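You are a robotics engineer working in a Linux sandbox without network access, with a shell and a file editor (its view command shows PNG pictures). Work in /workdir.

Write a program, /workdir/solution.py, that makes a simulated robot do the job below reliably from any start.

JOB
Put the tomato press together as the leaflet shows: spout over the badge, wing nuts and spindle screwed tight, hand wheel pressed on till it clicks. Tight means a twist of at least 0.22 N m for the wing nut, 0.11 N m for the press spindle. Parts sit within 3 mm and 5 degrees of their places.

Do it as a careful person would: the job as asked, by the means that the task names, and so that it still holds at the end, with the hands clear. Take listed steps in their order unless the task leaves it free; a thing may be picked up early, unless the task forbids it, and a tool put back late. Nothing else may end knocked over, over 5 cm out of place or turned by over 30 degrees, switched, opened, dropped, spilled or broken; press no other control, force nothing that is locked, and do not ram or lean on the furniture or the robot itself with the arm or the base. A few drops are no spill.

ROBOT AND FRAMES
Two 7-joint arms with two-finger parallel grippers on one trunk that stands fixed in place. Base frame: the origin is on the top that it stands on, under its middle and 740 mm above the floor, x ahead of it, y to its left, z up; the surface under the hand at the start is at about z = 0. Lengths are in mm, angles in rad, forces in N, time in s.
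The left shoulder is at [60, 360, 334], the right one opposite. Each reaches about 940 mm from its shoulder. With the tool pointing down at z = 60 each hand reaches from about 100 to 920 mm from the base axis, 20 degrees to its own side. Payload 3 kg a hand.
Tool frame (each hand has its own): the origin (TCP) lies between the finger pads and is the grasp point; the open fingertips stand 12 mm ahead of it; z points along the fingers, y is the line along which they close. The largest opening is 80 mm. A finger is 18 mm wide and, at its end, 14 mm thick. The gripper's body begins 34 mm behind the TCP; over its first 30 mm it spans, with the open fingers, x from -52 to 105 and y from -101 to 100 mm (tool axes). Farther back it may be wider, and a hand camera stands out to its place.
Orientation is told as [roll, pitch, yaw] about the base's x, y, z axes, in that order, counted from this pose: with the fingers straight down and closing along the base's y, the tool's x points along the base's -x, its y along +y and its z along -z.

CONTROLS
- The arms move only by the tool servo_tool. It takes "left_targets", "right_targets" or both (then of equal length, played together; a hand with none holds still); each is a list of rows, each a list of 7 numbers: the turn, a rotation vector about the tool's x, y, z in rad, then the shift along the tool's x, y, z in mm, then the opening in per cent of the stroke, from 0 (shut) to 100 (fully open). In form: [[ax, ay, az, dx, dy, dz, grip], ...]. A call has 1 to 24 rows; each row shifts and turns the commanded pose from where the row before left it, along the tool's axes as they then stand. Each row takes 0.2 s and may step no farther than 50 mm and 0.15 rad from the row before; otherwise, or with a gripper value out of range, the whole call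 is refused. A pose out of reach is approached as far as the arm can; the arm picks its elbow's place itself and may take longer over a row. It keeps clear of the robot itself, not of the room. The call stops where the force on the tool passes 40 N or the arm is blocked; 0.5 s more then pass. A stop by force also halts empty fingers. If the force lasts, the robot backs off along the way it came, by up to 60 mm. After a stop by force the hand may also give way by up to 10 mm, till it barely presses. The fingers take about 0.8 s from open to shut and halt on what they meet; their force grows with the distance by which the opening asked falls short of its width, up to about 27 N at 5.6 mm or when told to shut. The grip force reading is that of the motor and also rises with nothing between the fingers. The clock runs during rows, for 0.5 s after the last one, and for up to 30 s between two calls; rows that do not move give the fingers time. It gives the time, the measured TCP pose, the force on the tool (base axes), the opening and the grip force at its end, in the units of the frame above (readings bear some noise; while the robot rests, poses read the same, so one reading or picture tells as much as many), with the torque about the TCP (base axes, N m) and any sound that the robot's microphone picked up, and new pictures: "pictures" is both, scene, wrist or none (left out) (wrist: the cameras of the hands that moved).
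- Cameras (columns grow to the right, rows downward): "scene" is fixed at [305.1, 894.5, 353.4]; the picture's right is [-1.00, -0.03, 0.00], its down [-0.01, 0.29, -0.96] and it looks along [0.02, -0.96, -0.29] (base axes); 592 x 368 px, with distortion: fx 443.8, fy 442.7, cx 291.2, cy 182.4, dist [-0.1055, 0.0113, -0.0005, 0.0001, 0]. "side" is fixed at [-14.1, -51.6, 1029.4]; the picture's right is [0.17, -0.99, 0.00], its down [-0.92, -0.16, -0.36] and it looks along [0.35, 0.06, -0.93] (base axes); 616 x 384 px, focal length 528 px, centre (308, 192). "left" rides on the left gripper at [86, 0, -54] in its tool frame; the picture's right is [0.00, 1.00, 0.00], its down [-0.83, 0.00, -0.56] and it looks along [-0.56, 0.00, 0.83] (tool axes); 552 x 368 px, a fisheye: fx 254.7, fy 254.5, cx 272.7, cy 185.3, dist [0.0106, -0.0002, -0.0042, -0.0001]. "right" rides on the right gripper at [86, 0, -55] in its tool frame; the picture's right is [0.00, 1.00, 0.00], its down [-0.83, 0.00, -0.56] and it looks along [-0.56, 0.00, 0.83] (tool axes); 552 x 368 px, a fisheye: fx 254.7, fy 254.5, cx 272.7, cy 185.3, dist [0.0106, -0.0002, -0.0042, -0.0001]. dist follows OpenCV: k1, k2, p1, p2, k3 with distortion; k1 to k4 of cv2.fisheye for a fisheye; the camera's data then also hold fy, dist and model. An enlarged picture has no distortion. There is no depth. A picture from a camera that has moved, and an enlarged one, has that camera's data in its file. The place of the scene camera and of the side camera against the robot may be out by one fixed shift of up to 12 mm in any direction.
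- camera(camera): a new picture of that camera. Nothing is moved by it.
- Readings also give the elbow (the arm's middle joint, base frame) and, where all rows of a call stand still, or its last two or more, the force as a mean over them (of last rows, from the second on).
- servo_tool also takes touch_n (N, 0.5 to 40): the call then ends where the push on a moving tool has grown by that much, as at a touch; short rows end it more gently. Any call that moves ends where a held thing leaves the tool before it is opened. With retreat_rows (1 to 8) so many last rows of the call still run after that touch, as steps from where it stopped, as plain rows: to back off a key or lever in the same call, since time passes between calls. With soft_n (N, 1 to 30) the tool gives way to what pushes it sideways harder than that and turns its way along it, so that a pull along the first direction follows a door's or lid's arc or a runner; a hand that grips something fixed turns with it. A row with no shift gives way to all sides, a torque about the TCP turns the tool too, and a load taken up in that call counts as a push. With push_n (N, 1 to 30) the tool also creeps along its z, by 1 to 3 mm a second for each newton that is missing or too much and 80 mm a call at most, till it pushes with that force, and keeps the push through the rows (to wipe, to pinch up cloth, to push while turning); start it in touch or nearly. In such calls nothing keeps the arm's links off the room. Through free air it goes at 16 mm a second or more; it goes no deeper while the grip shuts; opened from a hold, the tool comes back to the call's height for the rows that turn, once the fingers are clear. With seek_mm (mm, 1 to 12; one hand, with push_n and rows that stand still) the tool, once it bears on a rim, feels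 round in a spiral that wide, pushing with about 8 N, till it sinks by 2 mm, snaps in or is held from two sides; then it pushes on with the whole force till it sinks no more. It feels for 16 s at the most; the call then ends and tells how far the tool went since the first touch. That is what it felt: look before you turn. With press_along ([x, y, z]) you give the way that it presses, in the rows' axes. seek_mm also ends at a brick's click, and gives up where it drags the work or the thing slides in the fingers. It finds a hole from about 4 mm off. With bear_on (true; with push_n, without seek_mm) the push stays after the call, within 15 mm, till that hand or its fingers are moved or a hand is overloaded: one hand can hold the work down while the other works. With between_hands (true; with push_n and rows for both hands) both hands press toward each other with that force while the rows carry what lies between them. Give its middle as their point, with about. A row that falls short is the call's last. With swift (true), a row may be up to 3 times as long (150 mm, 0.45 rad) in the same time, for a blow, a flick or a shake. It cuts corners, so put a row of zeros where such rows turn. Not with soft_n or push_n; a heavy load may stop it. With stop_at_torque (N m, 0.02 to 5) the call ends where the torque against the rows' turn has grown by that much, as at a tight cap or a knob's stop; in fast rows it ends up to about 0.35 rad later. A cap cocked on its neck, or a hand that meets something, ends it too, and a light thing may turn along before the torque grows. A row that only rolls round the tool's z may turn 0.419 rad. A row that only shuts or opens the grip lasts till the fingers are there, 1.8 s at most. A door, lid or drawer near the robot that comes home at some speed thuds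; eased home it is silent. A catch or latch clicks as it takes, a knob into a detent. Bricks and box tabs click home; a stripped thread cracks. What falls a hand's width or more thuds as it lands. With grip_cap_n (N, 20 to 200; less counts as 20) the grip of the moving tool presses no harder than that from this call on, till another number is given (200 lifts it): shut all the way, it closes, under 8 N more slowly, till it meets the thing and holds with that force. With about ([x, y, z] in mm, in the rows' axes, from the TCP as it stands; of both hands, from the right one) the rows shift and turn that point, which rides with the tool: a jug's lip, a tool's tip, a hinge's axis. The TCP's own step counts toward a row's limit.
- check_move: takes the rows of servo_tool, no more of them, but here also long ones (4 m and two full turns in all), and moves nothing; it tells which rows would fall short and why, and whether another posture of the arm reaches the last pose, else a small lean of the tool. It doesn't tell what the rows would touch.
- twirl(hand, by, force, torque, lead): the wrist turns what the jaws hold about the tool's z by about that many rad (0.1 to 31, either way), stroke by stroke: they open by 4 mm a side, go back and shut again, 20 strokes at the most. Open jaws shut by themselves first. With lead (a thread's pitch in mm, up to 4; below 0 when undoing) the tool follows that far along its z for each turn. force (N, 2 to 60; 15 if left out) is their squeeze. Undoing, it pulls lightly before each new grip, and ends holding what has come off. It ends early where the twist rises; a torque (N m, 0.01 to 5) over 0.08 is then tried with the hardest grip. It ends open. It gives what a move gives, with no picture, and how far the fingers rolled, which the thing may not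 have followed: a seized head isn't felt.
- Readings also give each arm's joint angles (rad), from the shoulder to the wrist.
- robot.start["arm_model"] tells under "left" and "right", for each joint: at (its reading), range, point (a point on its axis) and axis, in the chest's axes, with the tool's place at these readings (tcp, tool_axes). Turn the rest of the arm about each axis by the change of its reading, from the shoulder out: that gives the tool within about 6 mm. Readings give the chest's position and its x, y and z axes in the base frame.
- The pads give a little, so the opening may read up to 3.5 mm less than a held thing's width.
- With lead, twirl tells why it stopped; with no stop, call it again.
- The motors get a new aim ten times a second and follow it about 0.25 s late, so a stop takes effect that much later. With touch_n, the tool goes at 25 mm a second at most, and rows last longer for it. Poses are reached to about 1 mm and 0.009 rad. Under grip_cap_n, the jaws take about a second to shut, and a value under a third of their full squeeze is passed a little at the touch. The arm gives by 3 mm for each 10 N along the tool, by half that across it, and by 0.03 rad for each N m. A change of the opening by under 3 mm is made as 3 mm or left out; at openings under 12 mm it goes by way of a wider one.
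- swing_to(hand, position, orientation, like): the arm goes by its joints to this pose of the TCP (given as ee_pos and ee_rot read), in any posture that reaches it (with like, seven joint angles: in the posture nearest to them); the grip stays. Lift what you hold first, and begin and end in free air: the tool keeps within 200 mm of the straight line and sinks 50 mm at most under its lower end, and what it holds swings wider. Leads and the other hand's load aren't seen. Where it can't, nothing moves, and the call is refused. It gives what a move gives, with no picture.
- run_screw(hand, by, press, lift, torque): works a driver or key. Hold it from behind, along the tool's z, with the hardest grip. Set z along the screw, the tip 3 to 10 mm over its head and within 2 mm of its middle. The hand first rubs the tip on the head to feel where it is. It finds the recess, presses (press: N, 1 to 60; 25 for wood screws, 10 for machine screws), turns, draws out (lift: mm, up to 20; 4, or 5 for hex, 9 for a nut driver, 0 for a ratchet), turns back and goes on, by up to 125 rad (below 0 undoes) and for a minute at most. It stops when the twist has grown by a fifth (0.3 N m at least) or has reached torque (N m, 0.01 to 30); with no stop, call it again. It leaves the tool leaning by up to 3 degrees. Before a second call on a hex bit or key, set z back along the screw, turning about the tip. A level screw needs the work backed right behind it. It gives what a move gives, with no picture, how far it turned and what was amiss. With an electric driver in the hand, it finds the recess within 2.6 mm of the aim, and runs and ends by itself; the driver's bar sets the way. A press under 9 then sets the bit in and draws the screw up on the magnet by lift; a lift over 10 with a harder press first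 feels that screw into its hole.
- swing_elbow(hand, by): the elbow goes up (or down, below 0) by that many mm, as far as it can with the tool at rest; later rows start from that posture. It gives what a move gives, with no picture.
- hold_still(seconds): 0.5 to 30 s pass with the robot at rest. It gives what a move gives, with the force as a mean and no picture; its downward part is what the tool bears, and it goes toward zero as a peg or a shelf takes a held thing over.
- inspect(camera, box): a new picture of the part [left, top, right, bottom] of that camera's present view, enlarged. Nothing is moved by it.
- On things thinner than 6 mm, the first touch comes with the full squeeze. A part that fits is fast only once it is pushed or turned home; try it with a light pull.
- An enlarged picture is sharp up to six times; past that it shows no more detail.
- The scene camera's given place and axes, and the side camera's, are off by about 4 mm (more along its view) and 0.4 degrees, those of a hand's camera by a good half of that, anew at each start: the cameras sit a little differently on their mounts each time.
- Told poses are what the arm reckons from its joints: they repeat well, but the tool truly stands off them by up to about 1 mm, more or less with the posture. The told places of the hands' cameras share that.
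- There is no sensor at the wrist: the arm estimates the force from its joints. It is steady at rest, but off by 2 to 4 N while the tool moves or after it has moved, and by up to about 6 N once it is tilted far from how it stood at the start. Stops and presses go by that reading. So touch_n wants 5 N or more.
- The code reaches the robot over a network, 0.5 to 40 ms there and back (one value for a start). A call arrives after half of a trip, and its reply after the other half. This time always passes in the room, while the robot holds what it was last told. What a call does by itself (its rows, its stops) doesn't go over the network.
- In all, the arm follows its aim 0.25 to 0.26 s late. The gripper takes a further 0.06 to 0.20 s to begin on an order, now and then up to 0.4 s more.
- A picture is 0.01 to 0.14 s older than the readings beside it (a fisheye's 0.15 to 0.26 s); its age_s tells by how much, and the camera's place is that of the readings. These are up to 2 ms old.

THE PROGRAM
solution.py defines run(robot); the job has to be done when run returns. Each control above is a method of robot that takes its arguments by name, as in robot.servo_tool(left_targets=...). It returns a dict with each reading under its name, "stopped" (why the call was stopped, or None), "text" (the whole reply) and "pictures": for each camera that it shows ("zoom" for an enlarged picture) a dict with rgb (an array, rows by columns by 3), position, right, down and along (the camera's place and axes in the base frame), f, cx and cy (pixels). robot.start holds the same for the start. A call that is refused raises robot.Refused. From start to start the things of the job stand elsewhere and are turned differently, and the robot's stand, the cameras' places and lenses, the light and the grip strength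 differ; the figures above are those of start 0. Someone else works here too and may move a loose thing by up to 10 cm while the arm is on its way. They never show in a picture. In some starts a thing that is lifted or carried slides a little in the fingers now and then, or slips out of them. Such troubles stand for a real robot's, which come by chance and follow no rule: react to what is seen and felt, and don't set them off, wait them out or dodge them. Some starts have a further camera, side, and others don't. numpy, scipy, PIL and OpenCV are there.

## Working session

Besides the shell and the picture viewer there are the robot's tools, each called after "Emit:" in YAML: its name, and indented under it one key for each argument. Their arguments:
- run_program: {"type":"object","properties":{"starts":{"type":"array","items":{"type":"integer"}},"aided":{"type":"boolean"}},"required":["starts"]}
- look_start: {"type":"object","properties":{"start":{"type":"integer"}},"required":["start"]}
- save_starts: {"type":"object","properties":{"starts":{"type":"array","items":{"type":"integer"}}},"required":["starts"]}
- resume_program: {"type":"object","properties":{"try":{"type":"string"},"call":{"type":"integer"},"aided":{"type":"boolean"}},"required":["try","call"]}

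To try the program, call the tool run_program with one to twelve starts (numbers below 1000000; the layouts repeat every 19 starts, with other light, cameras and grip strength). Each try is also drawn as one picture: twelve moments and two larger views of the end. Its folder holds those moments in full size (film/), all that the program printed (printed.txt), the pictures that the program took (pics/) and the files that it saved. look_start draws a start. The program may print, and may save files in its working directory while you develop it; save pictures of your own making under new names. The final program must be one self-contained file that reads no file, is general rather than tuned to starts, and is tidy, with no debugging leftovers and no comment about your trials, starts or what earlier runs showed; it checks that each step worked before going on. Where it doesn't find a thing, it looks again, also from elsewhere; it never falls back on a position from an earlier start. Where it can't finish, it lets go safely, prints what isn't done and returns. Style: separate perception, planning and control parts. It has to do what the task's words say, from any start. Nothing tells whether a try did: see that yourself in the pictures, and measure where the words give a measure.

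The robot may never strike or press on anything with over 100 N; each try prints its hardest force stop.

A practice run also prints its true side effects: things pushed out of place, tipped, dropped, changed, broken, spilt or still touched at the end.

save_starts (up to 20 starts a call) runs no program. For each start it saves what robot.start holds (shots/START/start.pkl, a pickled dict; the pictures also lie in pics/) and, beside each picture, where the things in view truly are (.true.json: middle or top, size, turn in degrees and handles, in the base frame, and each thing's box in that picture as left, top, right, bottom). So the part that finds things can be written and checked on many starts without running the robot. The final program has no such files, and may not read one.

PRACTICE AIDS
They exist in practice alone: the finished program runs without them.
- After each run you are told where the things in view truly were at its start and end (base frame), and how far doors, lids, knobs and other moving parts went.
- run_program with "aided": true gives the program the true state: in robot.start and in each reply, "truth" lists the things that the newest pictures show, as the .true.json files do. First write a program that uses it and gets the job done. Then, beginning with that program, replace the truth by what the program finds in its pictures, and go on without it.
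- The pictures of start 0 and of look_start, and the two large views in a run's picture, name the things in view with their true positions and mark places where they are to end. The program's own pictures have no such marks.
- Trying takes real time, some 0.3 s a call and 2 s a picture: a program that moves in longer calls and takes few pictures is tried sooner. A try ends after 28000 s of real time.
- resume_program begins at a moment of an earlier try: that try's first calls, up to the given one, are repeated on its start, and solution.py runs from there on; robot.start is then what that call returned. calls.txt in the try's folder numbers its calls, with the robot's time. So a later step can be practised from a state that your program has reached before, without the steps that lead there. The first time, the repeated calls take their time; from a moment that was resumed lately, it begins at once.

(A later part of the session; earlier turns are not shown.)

```bash
cd /workdir && cat src/e_zgrasps.py
```

```text
# ======================================================================================
# Planning II: grips, and the moves that bring a part to its place
# ======================================================================================

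PAD_MIDDLE = 3.4


class Grasp(NamedTuple):
    pose: np.ndarray     # of the tool, in the part's frame
    width: float
    lean: float          # of the tool against the part's axis
    cost: float


def pinches(point, width, leans, spins=(0.0,), depths=(PAD_MIDDLE, 6.0, 8.0), cost=0.0):
    """Grips across a point of a part. The depth is how far ahead of the TCP that point lies."""
    return [Grasp(shift(*point) @ rot_z(spin) @ rot_y(lean) @ TOOL_DOWN @ shift(z=-depth), width, lean,
                  cost + 0.6 * abs(lean) + 0.25 * (depth - depths[0]))
            for lean in np.radians(leans) for spin in spins for depth in depths]


SLIGHT_LEANS = (0, -15, 15, -30, 30, 45)
ALL_LEANS = (0, *[sign * lean for lean in (15, 30, 40, 50, 62, 75, 90, 110, 130) for sign in (1, -1)])
QUARTER = math.pi / 2
GRASPS = {
    "basin": pinches((0, 0, 9), 10, (0, -15, 15), np.radians(range(30, 151, 20)), (8.5,))
    + pinches((0, 0, 9), 10, (0,), np.radians(range(-180, 1, 30)), (8.5,), cost=2.5),
    "disc": pinches((0, 0, 18), 23.6, SLIGHT_LEANS),
    "drum": pinches((0, 46.6, 57), 3.0, (0, -15, 15, 30), (0.0, math.pi), (PAD_MIDDLE,)),
    "plate": pinches((0, 0, 46), 23.6, SLIGHT_LEANS + (-45, 60, -60, 75, 90), depths=(PAD_MIDDLE,)),
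    "button": pinches((0, 0, 8), 24, ALL_LEANS, depths=(6.0, 8.0)),
    "sleeve": pinches((0, 0, 104), 20, (0,), depths=(PAD_MIDDLE,))
    + pinches((0, 0, 97), 20, ALL_LEANS[1:15], depths=(PAD_MIDDLE, 6.0), cost=0.5),
    "crossbar": pinches((0, 0, 9), 32, SLIGHT_LEANS[:5], depths=(5.0, 7.0))
    + pinches((28, 0, 9), 32, SLIGHT_LEANS[:5], (0.0, math.pi), (5.0, 7.0), cost=2.0),
    "washer": pinches((0, 0, 1.5), 22, (0, -15, 15), depths=(8.0, 9.5, 11.3)),
    "nut": pinches((0, 0, 15), 41.5, ALL_LEANS + (150, -150, 180), (QUARTER,), (PAD_MIDDLE, 6.0, 8.0, 9.2))
    + [Grasp(shift(z=7) @ rot_x(QUARTER) @ g.pose, 14.5, QUARTER, g.cost)
       for g in pinches((0, 0, 0), 14.5, (0,), (0.0, math.pi), (6.0,), cost=3.0)],
    "spindle": pinches((0, 0, 46), 23.6, ALL_LEANS)
    + pinches((0, 0, 22), 12.5, (-90, 90), depths=(PAD_MIDDLE,), cost=3.0),
    "wheel": pinches((0, 0, 20), 56, SLIGHT_LEANS + (-45,), depths=(PAD_MIDDLE, 6.0)),
}


def pad_contacts(points, spots):
    """Where the pads meet a part's points (tool axes) if the TCP is at each of the spots (x, z):
    the y of both pads, how far inside its pad the worse contact lies, and how skew the two contacts are."""
    x, z = points[:, 0] - spots[:, :1], points[:, 2] - spots[:, 1:]
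    inside = np.minimum(8.8 - np.abs(x), np.minimum(11.2 - z, z + 5.3))
    swept, recess = (np.abs(x) < 10.5) & (z < 13), np.maximum(0, -0.5 * (z + 6))
    ends, margins, spans = [], [], []
    for side in (-1, 1):
        reach = np.where(swept, side * points[:, 1] - recess, -1e3)
        touching = reach > reach.max(1, keepdims=True) - 0.3
        ends.append(side * reach.max(1))
        margins.append(np.where(touching & swept, inside, -9).max(1))
        spans.append([[np.where(touching, sign * v, -1e3).max(1) for v in (x, z)] for sign in (-1, 1)])
    apart = np.maximum(0, -np.minimum(np.add(spans[0][0], spans[1][1]), np.add(spans[0][1], spans[1][0])))
    return *ends, np.minimum(*margins), np.hypot(*apart) / np.maximum(ends[1] - ends[0], 1.0)


def improvised_grasps(body, heights):
    """Grips that close level on a part as it happens to lie."""
    reach, grasps = body.shape.reach, []
    points = body.surface(1.2 if reach < 30 else 2.5).astype(np.float32)
    low, high = points[:, 2].min(), points[:, 2].max()
    yaws = [math.atan2(y, x) + a for x, y, _ in body.pose[:3, :3].T if math.hypot(x, y) > 0.5 for a in (0, QUARTER)]
    yaws = [a for k, a in enumerate(yaws) if all(abs(wrap(a - b, math.pi)) > 0.15 for b in yaws[:k])]
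    for yaw, pitch in itertools.product(yaws, np.radians((0, -15, 15, -30, 30, -45, 45))):
        ground = shift(*body.middle[:2]) @ rot_z(yaw)
        frame = ground @ rot_y(pitch) @ TOOL_DOWN
        across = min(reach / 2, 40.0)
        spots = apply(inverse(frame) @ ground, [(u, 0, h) for u in np.linspace(-across, across, 11) + 5 * math.sin(pitch)
                                                for h in spaced(max(low + 9, high - 22), max(high, low + 18), 0.9)])
        first, second, margin, skew = pad_contacts(apply(inverse(frame), points).astype(np.float32), spots[:, ::2].astype(np.float32))
        spots[:, 1], widths = (first + second) / 2, second - first
        off_middle = np.linalg.norm((apply(frame, spots + (0, 0, PAD_MIDDLE)) - body.middle)[:, :2], axis=1)
        costs = 1.0 + 0.6 * abs(pitch) + 0.9 * np.maximum(0, 4.5 - margin) + 6 * skew + 0.06 * off_middle
        valid = np.flatnonzero((margin > 1.0) & (skew < 0.3) & (widths > 2.5) & (widths < FULL_GAP - 8))
        kept = []
        for k in valid[np.argsort(costs[valid])]:
            tool = frame @ shift(*spots[k])
            tips = apply(tool, [(x, side * (widths[k] / 2 + y), FINGER_TIP)
                                for x in (-9, 0, 9) for y in (0, 6, 12, 18) for side in (-1, 1)])
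            if (tips[:, 2] > heights.height(tips, 1.5) + 0.8).all() and all(np.linalg.norm(spots[k] - s) > 3 for s in kept):
                kept.append(spots[k])
                grasps += [Grasp(inverse(body.pose) @ tool @ rot_z(a), widths[k], math.nan, costs[k]) for a in (0, math.pi)]
                if len(kept) == 2:
                    break
    return grasps


class Place(NamedTuple):
    """Somewhere for a part to be: all the poses that will do."""

    poses: list
    entry: float = 0.0
    drop: float = 0.0
    support: Body = None
    straight: bool = False     # whether the hand must be in line with the part
    cost: float = 0.0


class Hold(NamedTuple):
    """A hand on a part."""

    part: np.ndarray
    grasp: Grasp
    opening: float
    rise: float
    cost: float
    joints: np.ndarray = None
    hover: np.ndarray = None

    @property
    def tool(self):
        return moved(self.part @ self.grasp.pose, self.rise * UP)


class Move(NamedTuple):
    side: str
    pick: Hold
    put: Hold
    place: Place

    @property
    def cost(self):
        return self.pick.cost + self.put.cost + self.pick.grasp.cost + self.place.cost


def hand_points(gap, load=None, grasp=None):
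    """Points on the hand, and on a shape that it holds, in the tool's frame."""
    points = [HAND.surface(12.0), finger_points(gap, 8.0)]
    if load is not None:
        points.append(apply(inverse(grasp), load.surface(9.0)))
    return np.concatenate(points)


def clears_part(shape, hold):
    """Whether the open hand can come straight down to its hold without touching the part."""
    points = np.concatenate([finger_points(hold.opening, 3.0), PALM])
    lifted = apply(hold.grasp.pose, points) + np.array([-1.2, 2, 5, 9, 14, 22, 34])[:, None, None] * hold.part[2, :3]
    return not shape.contains(lifted, -1.5).any()


class MovePlanner:
    """Finds the first of the moves that take one part to its goal."""

    def __init__(self, body, spaces):
        self.body, self.spaces, self.grasps = body, spaces, GRASPS[body.kind]
        if tilt_of(body.pose) > 0.05:
            self.grasps = self.grasps + improvised_grasps(body, spaces["left"].heights)
        self._fitting, self._reached = {}, {}

    def _fitting_holds(self, place, index):
        """The holds with one grasp for which the hand has room."""
        key = id(place), index
        if key not in self._fitting:
            grasp, space, holds = self.grasps[index], self.spaces["left"], {}
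            tools = np.array(place.poses) @ grasp.pose
            for rise, play in itertools.product(sorted({0.0, place.drop / 2, place.drop}), (6.0, 3.5)):
                opening = min(max(grasp.width + 2 * play, 13.0), FULL_GAP)
                todo = np.array([k for k, tool in enumerate(tools) if k not in holds and tool[2, 2] < 0.2], int)
                poses = shift(z=rise) @ tools[todo]
                fits = space.hand_free(poses, opening, 1.5)
                fits[fits] = space.fingers_free(poses[fits], grasp.width - 1, 0.0)
                roomy = space.hand_free(poses[fits], opening, 4.5)
                for k, easy in zip(todo[fits], roomy):
                    cost = 0.2 * rise + 0.2 * (6 - play) + (0.0 if easy else 1.0) + 0.5 * (1 + tools[k, 2, 2])
                    cost += 4.0 * abs(tools[k, 2, 1])
                    holds[k] = Hold(place.poses[k], grasp, opening, rise, cost)
            self._fitting[key] = place, sorted(holds.values(), key=lambda hold: hold.cost)
        return self._fitting[key][1]

    def _best_hold(self, side, place, index):
        key = side, id(place), index
        if key not in self._reached:
            space, holds = self.spaces[side], self._fitting_holds(place, index)
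            joints, strain = space.best_postures([hold.tool for hold in holds], wrist_room=place.straight)
            ranked = [hold._replace(joints=q, cost=hold.cost + s) for hold, q, s in zip(holds, joints, strain) if s < np.inf]
            ranked.sort(key=lambda hold: hold.cost)
            checked = (self._with_hover(space, hold, place) for hold in ranked[:8])
            self._reached[key] = next((hold for hold in checked if hold), None)
        return self._reached[key]

    def _with_hover(self, space, hold, place):
        for opening in (hold.opening, hold.opening + 10):
            hold = hold._replace(opening=min(opening, FULL_GAP))
            if clears_part(self.body.shape, hold) and space.hand_free([hold.tool], hold.opening, 1.5)[0]:
                points = hand_points(hold.opening, self.body.shape, hold.grasp.pose)
                hover = space.rise_clear(hold.joints, points, max(place.entry + 20, 45))
                return None if hover is None else hold._replace(hover=hover)
        return None

    def carry(self, start, end):
        """The cheapest single move between two places, or None."""
        bounds = []
        for index, grasp in enumerate(self.grasps):
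            if (grasp.lean == 0 or not end.straight) and self._fitting_holds(start, index) \
                    and self._fitting_holds(end, index):
                least = sum(self._fitting_holds(place, index)[0].cost for place in (start, end))
                bounds.append((least + grasp.cost + end.cost, index))
        best = None
        for bound, index in sorted(bounds):
            if best and best.cost < bound + 1.5:
                break
            for side in self.spaces:
                pick = self._best_hold(side, start, index)
                put = pick and self._best_hold(side, end, index)
                if put and (not best or Move(side, pick, put, end).cost < best.cost):
                    best = Move(side, pick, put, end)
        return best

    def _place_at(self, pose):
        return Place(look_alikes(self.body.kind, pose))

    def _by_way_of(self, start, stands, goal):
        best = None
        for stand in stands:
            if best and best.cost < stand.cost + 6:
                break
            move = self.carry(start, stand)
            if move and (not best or move.cost < best.cost) and self.carry(self._place_at(move.put.part), goal):
                best = move
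        return best

    def first_move(self, goal, stands, spots):
        """Straight to the goal; else to a stand where the part is gripped anew; else to an open spot."""
        start = self._place_at(self.body.pose)
        move = self.carry(start, goal) or self._by_way_of(start, stands, goal)
        for spot in [] if move else spots:
            move = self.carry(start, spot)
            there = move and self._place_at(move.put.part)
            if move and (self.carry(there, goal) or self._by_way_of(there, stands, goal)):
                return move
            move = None
        return move


def all_yaws(pose):
    return [shift(*pose[:3, 3]) @ rot_z(a) @ placed(pose, (0, 0, 0)) for a in circle_of(24)]


def goal_of(fit, mate):
    pose = mate.pose @ shift(*fit.seat)
    if fit.kind not in ("basin", "crossbar"):
        pose = shift(*pose[:3, 3])
    poses = all_yaws(pose) if fit.kind == "nut" else look_alikes(fit.kind, pose)
    return Place(poses, fit.entry, fit.drop, mate, straight=fit.fixing != "rests")


def open_ground(boards, heights, radius):
    """Points on the boards that have flat ground all round, and the board of each."""
    found = []
    for board in boards:
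        points = apply(board.pose, [(x, y, BOARD_TOP) for x in (-85, 0, 85) for y in (-90, 0, 90)])
        found += [(p, board) for p in points[heights.height(points, radius) < BOARD_TOP + 1]]
    return found


def stands_for(body, scene, heights):
    """Where a part may be stood upright, to be gripped anew from above."""
    stands = []

    def add(pose, support, cost, entry=0.0):
        if heights.height(pose[:3, 3], 24.0) < pose[2, 3] + entry + 2:
            poses = look_alikes(body.kind, pose) if body.kind == "basin" else all_yaws(shift(*pose[:3, 3]))
            stands.append(Place(poses, entry, support=support, cost=cost))

    for support in scene.built:
        if (body.kind, support.kind) == ("nut", "crossbar"):
            for x in (-46, 46):
                add(support.pose @ shift(x, 0, 16), support, 0.0)
    for board in scene.boards:
        if (body.kind, board.kind) == ("spindle", "peg board"):
            add(board.pose @ TUBE @ shift(z=10), board, 0.0, 32.0)
        if (body.kind, board.kind) == ("nut", "peg board"):
            for peg in WASHER_PEGS:
                add(board.pose @ peg @ shift(z=16), board, 2.0, 6.0)
    if body.kind not in ("spindle", "sleeve"):
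        for point, board in open_ground(scene.boards, heights, min(body.shape.reach, 60.0) + 15):
            add(placed(body.pose if body.kind == "basin" else np.eye(4), point), board,
                3.0 + np.linalg.norm(point - body.middle) / 300)
    return sorted(stands, key=lambda stand: stand.cost)[:8]


def spots_for(body, scene, heights):
    """Where a part may be laid down as it lies now, but with room around it."""
    ground = open_ground(scene.boards, heights, body.shape.reach + 25)
    ground.sort(key=lambda found: np.linalg.norm(found[0] - [380, body.middle[1] / 2, 0]))
    spots = []
    for point, board in ground[:4]:
        for yaw in circle_of(4):
            pose = rot_z(yaw - yaw_of(body.pose @ rot_y(-QUARTER))) @ body.pose
            pose = moved(pose, point - apply(pose, body.shape.middle))
            lowest = apply(pose, body.shape.surface(3.0))[:, 2].min()
            spots.append(Place([moved(pose, (BOARD_TOP - lowest) * UP)], support=board))
    return spots
```

```bash
cd /workdir && cat src/f_control.py src/g_skills.py
```

```text
# ======================================================================================
# Control I: one arm's motions, grip and camera
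# ======================================================================================

TOUCH, BUMP = 7.0, 15.0    # forces (N) that end a careful move, and a move through what should be air


class Trouble(Exception):
    """A step that did not go as planned."""


class Arm:
    """Drives one arm and keeps track of its state and of what it holds."""

    ROW_SHIFT, ROW_TURN, ROW_ROLL, ROWS = 40.0, 0.14, 0.4, 24
    FIELD = np.array([[-180.0, -170.0], [180.0, 165.0]])    # the useful part of the fisheye picture

    def __init__(self, robot, side):
        self.robot, self.side = robot, side
        self.model = Kinematics(side, robot.start)
        self.load, self.grip, self.load_width, self.last_down = None, np.eye(4), 0.0, UP
        self.read(robot.start)
        self.opening = self.gap
        self.lens = robot.start["pictures"][side]
        self.told_mount = placed(CAMERA_MOUNT, apply(inverse(self.pose), self.lens["position"]))
        self.mount_error, self.wood = np.eye(4), np.zeros(2)

    def read(self, reply):
        def value(name):
            return np.array(reply[f"{self.side}_{name}"], float)

        self.reply = reply
        self.pose = pose_from_reading(value("ee_pos"), value("ee_rot"))
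        self.joints, self.gap = value("joint angles"), float(value("finger_gap"))
        self.force, self.torque = value("ft_force"), value("torque")
        if self.load and self.gap < self.load_width / 4:
            lost, self.load = self.load, None
            raise Trouble(f"the {lost.kind} slipped out of the fingers")

    def points(self):
        return hand_points(self.gap, self.load and self.load.shape, inverse(self.grip))

    def blockers(self, tool):
        held = [(self.load.shape, tool @ self.grip)] if self.load else []
        return [(FINGER, tool @ frame) for frame in finger_frames(self.gap)] + held

    def rows(self, rows, **options):
        """Play rows of (turn, shift) in the tool's axes. Returns why they were stopped, or None."""
        grip = float(np.clip(self.opening / FULL_GAP * 100, 0, 100))
        for first in range(0, len(rows), self.ROWS):
            targets = [[*map(float, row), grip] for row in rows[first:first + self.ROWS]]
            self.read(self.robot.servo_tool(**{self.side + "_targets": targets}, pictures="none", **options))
            if self.reply["stopped"]:
                return self.reply["stopped"]
        return None

    def move(self, *way, step=ROW_SHIFT, **options):
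        """Straight moves of the tool from pose to pose. Returns why they were stopped, or None."""
        rows = []
        for start, goal in zip((self.pose, *way), way):
            change = inverse(start) @ goal
            spin = rotation_vector(change)
            count = int(max(np.linalg.norm(change[:3, 3]) / step, np.linalg.norm(spin) / self.ROW_TURN)) + 1
            rows += [[*spin / count, *turn(-spin * k / count)[:3, :3] @ change[:3, 3] / count] for k in range(count)]
        return self.rows(rows, **options)

    def go(self, *way, **options):
        """The same through free air, where nothing should stop the tool."""
        stop = self.move(*way, **options)
        if stop or distance_between(self.pose, way[-1]) > 8:
            raise Trouble(f"the {self.side} hand did not get where it was sent ({stop or 'out of reach'})")

    def settle(self, goal, point=(0.0, 0.0, 0.0), tolerance=0.35, lean=0.012):
        """Go to a pose, and correct until the given point of the tool is where that pose has it."""
        self.go(goal, step=25.0)
        for _ in range(5):
            miss, leaning = apply(goal, point) - apply(self.pose, point), angle_between(self.pose, goal) > lean
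            if np.linalg.norm(miss[:2]) < tolerance and abs(miss[2]) < 1.0 and not leaning:
                break
            self.go(goal if leaning else moved(self.pose, 0.7 * miss))
        note("settle", _, miss, angle_between(self.pose, goal))

    def lower(self, distance, step, **options):
        """Straight down, or up, in rows of at most one step. Returns why that was stopped, or None."""
        count = int(abs(distance) / step) + 1
        return self.rows([[0, 0, 0, *(-distance / count * self.pose[2, :3])]] * count, **options)

    def feel_down(self, height, step, force=TOUCH):
        """Down to a height, going on after a touch as long as the tool gets deeper. Returns whether it got there."""
        for attempt in range(4):
            before = self.pose[2, 3]
            if before < height + 0.5 or not self.lower(before - height, 1.0 if attempt else step, touch_n=force):
                return True
            note("touch", self.pose[2, 3] - height, self.force)
            if before - self.pose[2, 3] < 1.5 or self.pose[2, 3] < height + 4 and step <= 1.0:
                break
        return False

    def swing(self, joints):
        """Go to a posture along the straight line in joint space, in short hops.
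        Returns the posture to which the robot refused to go, or None."""
        hops = int((np.abs(joints - self.joints) / [0.7, 0.7, 0.9, 0.7, 1.2, 1.2, 2.9]).max()) + 1
        for waypoint in np.linspace(self.joints, joints, hops + 1)[1:]:
            pose = self.model.tool(waypoint)
            try:
                self.read(self.robot.swing_to(hand=self.side, position=pose[:3, 3].tolist(),
                                              orientation=angles_of(pose).tolist(), like=waypoint.tolist()))
            except self.robot.Refused as refusal:
                note("refused", self.side, self.joints, waypoint, refusal)
                return waypoint
            if np.abs((self.joints - waypoint)[[1, 3, 5]]).max() > 0.05:
                note("swing off", self.side, waypoint, self.joints - waypoint, self.pose[:3, 3] - pose[:3, 3])
            if self.reply["stopped"]:
                raise Trouble(f"the {self.side} arm was stopped: {self.reply['stopped']}")
        return None

    def set_opening(self, opening, **options):
        self.opening = opening
        self.rows([[0.0] * 6], **options)

    def shut_gently(self, width):
        """Close the fingers on something of about this width, without knocking it."""
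        steps = [*spaced(self.gap, max(width - 4, 0.0), 3.5)[1:], 0.0] if width > 12 else [0.0]
        self.opening = 0.0
        targets = [[0.0] * 6 + [float(gap / FULL_GAP * 100)] for gap in steps]
        self.read(self.robot.servo_tool(**{self.side + "_targets": targets}, pictures="none"))

    def take(self, body, grip):
        """Note that the fingers hold this body, at this pose in the tool's frame."""
        self.load, self.grip, self.load_width, self.last_down = body, grip, self.gap, -self.pose[2, :3]

    def rest(self, seconds=0.5):
        self.read(self.robot.hold_still(seconds=seconds))

    def offsets_of(self, tool, points):
        """Where points show in the hand camera's fisheye picture, from its centre."""
        local = apply(inverse(tool @ self.told_mount), points)
        angles = np.arctan2(np.hypot(local[..., 0], local[..., 1]), local[..., 2])
        return self.lens["f"] * angles[..., None] * unit(local[..., :2])

    def share_seen(self, tool, points, others):
        """The share of the points that the camera would show with the hand at this pose."""
        offsets, eye = self.offsets_of(tool, points), (tool @ self.told_mount)[:3, 3]
        seen = ((offsets > self.FIELD[0] + 10) & (offsets < self.FIELD[1] - 10)).all(1)
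        for blocker in self.blockers(tool) + others:
            seen[seen] = ~hidden_by(*blocker, points[seen], eye)
        return seen.mean()

    def photo(self, points, margin):
        """An enlarged picture of the points and a margin around them. The arm should be at rest."""
        points = (np.reshape(points, (-1, 1, 3)) + margin * np.r_[np.eye(3), -np.eye(3)]).reshape(-1, 3)
        offsets = np.clip(self.offsets_of(self.pose, points), *self.FIELD)
        half = np.minimum(max(np.ptp(offsets, axis=0).max() / 2, 46), np.ptp(self.FIELD, axis=0) / 2)
        middle = np.clip((offsets.min(0) + offsets.max(0)) / 2, self.FIELD[0] + half, self.FIELD[1] - half)
        return self.zoom(middle - half, middle + half)

    def zoom(self, low, high):
        """An enlarged picture of a part of the fisheye's, given by its corners' offsets from the centre."""
        frame = [int(v) for v in np.r_[low, high] + [self.lens["cx"], self.lens["cy"]] * 2]
        picture = self.robot.inspect(camera=self.side, box=frame)["pictures"]["zoom"]
        view = View(np.asarray(picture["rgb"]), camera_pose(picture) @ self.mount_error, picture["f"],
                    (picture["cx"] - 0.5, picture["cy"] - 0.5), self.blockers(self.pose))
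        view.wood = self.wood
        return view

    def calibrate(self):
        """Find how the camera really sits on the hand, from pictures of the finger pads."""
        self.mount_error, shots = np.eye(4), []
        for gap in (24.0, 76.0):
            self.set_opening(gap)
            self.rest()
            for side in (-1, 1):
                view = self.photo(apply(self.pose, (0, side * (gap / 2 + 5), 2)), 21.0)
                view.pose = self.told_mount
                shots.append((view, pad_edges(self.gap, side)))
        error, support = true_mount(shots)
        note("mount", self.side, error[:3, 3], support)
        if support > 0.6:
            self.mount_error = error
        return support > 0.6


# ======================================================================================
# Control II: both arms among the things on the table
# ======================================================================================

PARKED = {"left": np.array([-0.6, -0.75, 0, 2.35, 0, 1.54, 0]), "right": np.array([0.0, -0.75, 0, 2.35, 0, 1.54, 0])}
TALLEST_LOOSE_THING = 160.0


class Rig:
    """Moves the arms without collisions."""

    def __init__(self, robot, scene):
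        self.scene = scene
        self.arms = {side: Arm(robot, side) for side in SIDES}

    def other(self, arm):
        return self.arms["left" if arm.side == "right" else "right"]

    def holder(self):
        """The arm that has a part in its fingers, if any."""
        return next((arm for arm in self.arms.values() if arm.load), None)

    def heights(self, without=()):
        """Until the leaflet has been seen, the far part of the table is kept clear of."""
        heights = HeightMap(self.scene.bodies([*without, *(arm.load for arm in self.arms.values())]))
        heights = heights if self.scene.built else heights.raised(TALLEST_LOOSE_THING, 100.0)
        return heights if self.scene.others else heights.raised(SHAPES["leaflet"].high[2] + 7, 540.0)

    def space(self, arm, heights=None, other_joints=None):
        other = self.other(arm)
        return FreeSpace(heights or self.heights(), self.scene.walls, arm.model, other.model,
                         other.joints if other_joints is None else other_joints)

    def spaces(self, arm):
        """The arm's free space if loose things might stand anywhere, and as they were last seen."""
        heights = self.heights()
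        return self.space(arm, heights.raised(TALLEST_LOOSE_THING, 100.0)), self.space(arm, heights)

    def rise(self, arm, spaces):
        """Lift the hand straight up to where it may travel."""
        for _ in range(3):
            for space in spaces:
                top = space.above(arm.joints, arm.points())
                if top is arm.joints:
                    return
                if top is not None:
                    return arm.go(arm.model.tool(top))
            arm.go(moved(arm.pose, 40 * UP), touch_n=BUMP)

    def cross(self, arm, joints, spaces):
        """Swing from one posture over the things to another one."""
        points = arm.points()
        for _ in range(5):
            usable = (s for s in spaces if s.travel_free([arm.joints, joints], points, 7.0, -math.inf).all())
            path = next(filter(None, (space.path(arm.joints, joints, points) for space in usable)), None)
            if path is None:
                break
            refused = next((r for r in map(arm.swing, path) if r is not None), None)
            if refused is None:
                return
            arm.model.shunned.append(refused)
            if spaces[-1].way_free(arm.joints, [arm.pose, arm.model.tool(refused)], points):
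                arm.move(arm.model.tool(refused))
            if not spaces[-1].welcome(joints)[0]:
                if distance_between(arm.pose, arm.model.tool(joints)) < 5:
                    return
                break
        raise Trouble(f"the {arm.side} arm finds no way to where it is needed")

    def travel(self, arm, joints):
        """Take the arm to a posture: up, across, and down with care."""
        spaces = self.spaces(arm)
        self.rise(arm, spaces)
        top = spaces[0].above(joints, arm.points())
        self.cross(arm, joints if top is None else top, spaces)
        if distance_between(arm.pose, arm.model.tool(joints)) > 8:
            arm.go(arm.model.tool(joints), step=10.0, touch_n=BUMP)

    def park(self, arm):
        if np.abs(arm.joints - PARKED[arm.side]).max() > 0.2:
            self.travel(arm, PARKED[arm.side])

    def take_turn(self, side):
        """The arm of that side, with the other one out of its way."""
        self.park(self.other(self.arms[side]))
        return self.arms[side]


# ======================================================================================
# Control III: going to look
# ======================================================================================

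class Observer:
    """Takes the pictures that tell where things are, and keeps the scene up to date."""

    # The lines across the table along which each hand looks, at first and when something is missing.
    LANES = [{"left": 290, "right": -220}, {"left": 120, "right": -380}, {"left": 440, "right": -50}]
    TABLE_FRAMES = (((-180, -165), (45, 60)), ((-45, -165), (180, 60)))
    ROOM_FRAMES = (((-180, -170), (180, 70)),)
    STEPS_ASIDE = [(0, 0, 0)] + [(reach * math.cos(a), reach * math.sin(a), lift)
                                 for a in circle_of(12) for reach in (45, 80) for lift in (0, 30, 70)]

    def __init__(self, rig):
        self.rig, self.scene = rig, rig.scene

    def _look_from(self, arm, eye, aim, frames):
        joints = self.rig.spaces(arm)[0].lookout(eye, aim, arm.joints, arm.points())
        if joints is None:
            return []
        self.rig.travel(arm, joints)
        arm.rest()
        return [arm.zoom(*frame) for frame in frames]

    def _sweep(self, side, y):
        """Pictures of a strip of the table from three places, and one of the room behind it."""
        arm = self.rig.take_turn(side)
        if not arm.load:
            arm.set_opening(FULL_GAP)
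        views = [view for eye in ((450, y, 420), (210, y + 110, 420), (210, y - 110, 420))
                 for view in self._look_from(arm, eye, (325, y, 0), self.TABLE_FRAMES)]
        wide = [] if self.scene.others else self._look_from(arm, (230, y - 60, 450), (600, y - 170, 50), self.ROOM_FRAMES)
        if views and not arm.wood.any():
            arm.wood[:] = wood_chroma(views)
        return views, wide

    def survey(self, wanted):
        """Look over the whole table, and from more places until the press and the wanted kinds of part are found."""
        views, wide_views = [], []
        holder = self.rig.holder()
        for lanes in self.LANES:
            for side in sorted(SIDES, key=lambda s: np.abs(self.rig.arms[s].joints - PARKED[s]).max() < 0.2):
                near, wide = self._sweep(side, lanes[side])
                views, wide_views = views + near, wide_views + wide
            if wide_views:
                read_walls(self.scene, views + wide_views)
            press_found = read_table(self.scene, views, wide_views, holder and holder.load)
            note("survey", [(b.kind, b.middle.round()) for b in self.scene.bodies()])
            if press_found and set(wanted) <= {body.kind for body in self.scene.loose}:
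                return

    def close_views(self, arm, subjects, margin, others):
        """Pictures of each subject (some points) from two places near the hand's pose, to which it returns."""
        home, space, hand = arm.pose, self.rig.space(arm), arm.points()
        points = np.concatenate([subject[::len(subject) // 40 + 1] for subject in subjects])
        poses = [moved(home, step) for step in self.STEPS_ASIDE]
        ways = [[home, placed(home, [*home[:2, 3], pose[2, 3]]), pose] for pose in poses]
        sights = unit([(pose @ CAMERA_MOUNT)[:3, 3] - points.mean(0) for pose in poses])
        shares = np.array([arm.share_seen(pose, points, others) for pose in poses])
        merits = shares / (shares.max() + 0.01) + 0.3 * sights[:, 2] - 0.002 * np.array(self.STEPS_ASIDE)[:, 2]
        merits[0] += 0.1
        pairs = merits + merits[:, None] + 1.6 * np.minimum(np.arccos(np.clip(sights @ sights.T, -1, 1)), 0.5)
        free = functools.lru_cache(None)(lambda k: k == 0 or space.way_free(arm.joints, ways[k], hand))
        ranked = (divmod(k, len(poses)) for k in np.argsort(-pairs, axis=None))
        views = []
        for k in sorted(set(next(pair for pair in ranked if free(pair[0]) and free(pair[1]))), reverse=True):
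            if k:
                arm.go(*ways[k][1:])
            arm.rest()
            views += [arm.photo(subject, margin) for subject in subjects]
            if k:
                arm.go(*ways[k][1::-1])
        return views

    def locate_press(self, views, others=()):
        """Fit the press as it is built so far to close views. Returns how well they confirm it."""
        shape, pose = self.scene.press_shape(), self.scene.built[0].pose
        found, support = best_fit(shape, pose, views, (1e-4, 1e-4, 0.02, 3, 3, 2), others)
        self.scene.shift_press(found @ inverse(pose))
        note("press", found[:3, 3], yaw_of(found), "moved", found[:3, 3] - pose[:3, 3], support)
        return support

    def locate_support(self, arm, hold, place):
        """Measure where the thing is onto which the held part is to go."""
        support, shape = place.support, arm.load.shape
        if support not in self.scene.built and not place.entry:
            return
        middles = [(x, 0, 0) for x in COLUMNS] if arm.load.kind == "crossbar" else [(0, 0, 0)]
        radius = 5.0 if arm.load.kind in ("crossbar", "sleeve", "washer", "nut", "button") else shape.high[0] + 8
        ring = np.array([(radius * math.cos(a), radius * math.sin(a), place.entry + 1) for a in circle_of(12)])
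        others = self.scene.blockers([arm.load, support])
        views = self.close_views(arm, [apply(hold.part, ring + middle) for middle in middles], 22.0, others)
        doubt, widest = (1e-4, 1e-4, 0.01, 3, 3, 2), 3.0
        if support in self.scene.built:
            if self.locate_press(views) < 0.35:
                show(views, self.scene.blockers([arm.load]))
                raise Trouble("the press is not where it was")
            doubt, widest = (1e-4, 1e-4, 0.005, 1, 1, 0.7), 1.5
        others = self.scene.blockers([arm.load, support])
        pose, _ = best_fit(support.shape, support.pose, views, doubt, others, widest=widest)
        note("support", support.kind, pose[:3, 3], "moved", pose[:3, 3] - support.pose[:3, 3], _)
        show(views, [(support.shape, pose)], others)
        support.pose = pose

    def examine(self, arm, body):
        """Measure a loose part's pose from close by; if it is on the press, the press's too."""
        mark = LOOKS[body.kind].mark or body.shape
        subject = np.concatenate([body.surface(9.0), apply(body.pose, mark.surface(2.0 if mark is not body.shape else 9.0))])
        views = self.close_views(arm, [subject], 14.0, self.scene.blockers())
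        if self.scene.built[0].covers(body.middle) and body.middle[2] > BASE_TOP:
            self.locate_press(views, [(body.shape, body.pose)])
        area = body.middle[:2] + np.array([[-1], [1]]) * (15 + body.shape.reach / 3)
        match = Search(body.kind, views, self.scene, area, without=[body]).close_up(body.pose)
        note("examine", body.kind, match.body.middle, tilt_of(match.body.pose), "moved", match.body.middle - body.middle, match.likeness)
        show(views, [(body.shape, match.body.pose)], self.scene.blockers([body]))
        if match.likeness < PLAUSIBLE + 0.1:
            raise Trouble(f"the {body.kind} is not where it was")
        body.pose = match.body.pose

    def measure_grip(self, arm):
        """Measure how the held part sits in the fingers."""
        body = arm.load
        arm.rest()
        view = arm.photo(apply(arm.pose @ arm.grip, body.shape.surface(9.0)), 8.0)
        view.pose, view.blockers = inverse(arm.pose) @ view.pose, arm.blockers(np.eye(4))[:2]
        grip, support = held_pose(body.shape, arm.grip, view, [arm.last_down, -arm.pose[2, :3]])
        note("grip", body.kind, arm.gap, grip[:3, 3] - arm.grip[:3, 3], rotation_vector(grip @ inverse(arm.grip)), support)
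        show([view], [(body.shape, grip)])
        arm.grip, arm.last_down = grip, -arm.pose[2, :3]


# ======================================================================================
# Control IV: taking and placing parts
# ======================================================================================

class Handler:
    """Picks parts up and sets them down."""

    def __init__(self, rig, observer):
        self.rig, self.scene, self.observer = rig, rig.scene, observer

    def approach(self, arm, body, hold):
        """Hover over a part and look at it. Returns the tool's pose for the grip, or None if the part
        lies so differently that the grip has to be planned again."""
        arm.set_opening(hold.opening)
        self.rig.travel(arm, hold.hover)
        self.observer.examine(arm, body)
        self.scene.set_down(body)
        tool = nearest_alike(body.kind, body.pose, hold.part) @ hold.grasp.pose
        miss = (tool - hold.tool)[:3, 3] * [1, 1, 0.7]
        if np.linalg.norm(miss) < 3.5 and angle_between(tool, hold.tool) < 0.1:
            return tool
        note("replan", miss, angle_between(tool, hold.tool))
        return None

    def reach(self, arm, body, tool):
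        """Bring the open fingers down around a part."""
        arm.settle(moved(tool, 22 * UP), tolerance=0.6, lean=0.02)
        stop = arm.lower(arm.pose[2, 3] - tool[2, 3] + 0.2, 2.0, touch_n=TOUCH + 1)
        note("down", bool(stop), arm.pose[:3, 3] - tool[:3, 3], arm.force)
        if arm.pose[2, 3] > tool[2, 3] + 3:
            raise Trouble(f"the fingers met something on their way to the {body.kind}")
        if stop:
            arm.lower(-0.8, 1.0)

    def pick(self, arm, body, hold, tool):
        hover = arm.pose[2, 3]
        self.reach(arm, body, tool)
        arm.shut_gently(hold.grasp.width)
        note("shut", arm.gap, arm.pose[:3, 3] - tool[:3, 3], arm.force)
        if abs(arm.gap + 0.5 - hold.grasp.width) > min(0.5 * hold.grasp.width, 5.0):
            raise Trouble(f"the fingers did not close on the {body.kind} as they should")
        arm.take(body, moved(inverse(arm.pose) @ tool, (0, -(inverse(arm.pose) @ tool)[1, 3], 0)) @ inverse(hold.grasp.pose))
        arm.lower(-12.0, 4.0)
        arm.go(placed(arm.pose, [*arm.pose[:2, 3], hover]), step=20.0)
        self.observer.measure_grip(arm)

    def insert(self, arm, target, hold, place):
        """Lower the held part onto its seat by feel. Returns whether it got there."""
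        tool = target @ inverse(arm.grip)
        arm.settle(moved(tool, (place.entry + 5) * UP), arm.grip[:3, 3], lean=0.008)
        end = hold.rise if place.drop else -3.0
        for height, step in ((max(place.entry - 5, 4), 1.0), (4 + hold.rise, 4.0), (end, 1.0)):
            if not arm.feel_down(tool[2, 3] + height, step):
                break
        note("inserted", apply(arm.pose, arm.grip[:3, 3]) - target[:3, 3], arm.force, arm.torque)
        return arm.pose[2, 3] < tool[2, 3] + hold.rise + 3.0

    def put(self, arm, hold, place):
        """Take the held part to a place and seat it there, still holding it."""
        self.rig.travel(arm, hold.hover)
        seat, hover = inverse(place.support.pose) @ hold.part, arm.pose
        for _ in range(3):
            self.observer.locate_support(arm, hold, place)
            self.observer.measure_grip(arm)
            hold = hold._replace(part=place.support.pose @ seat)
            if self.insert(arm, hold.part, hold, place):
                arm.load.pose = hold.part
                return
            arm.go(placed(arm.pose, [*arm.pose[:2, 3], hover[2, 3]]), hover, step=10.0)
        raise Trouble(f"the {arm.load.kind} does not go onto the {place.support.kind}")

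    def let_go(self, arm, hold):
        arm.load = None
        arm.set_opening(hold.opening)
        note("open", arm.gap, arm.force)
        arm.lower(-12.0, 4.0)
        arm.go(placed(arm.pose, [*arm.pose[:2, 3], arm.model.tool(hold.hover)[2, 3]]), step=25.0)
```

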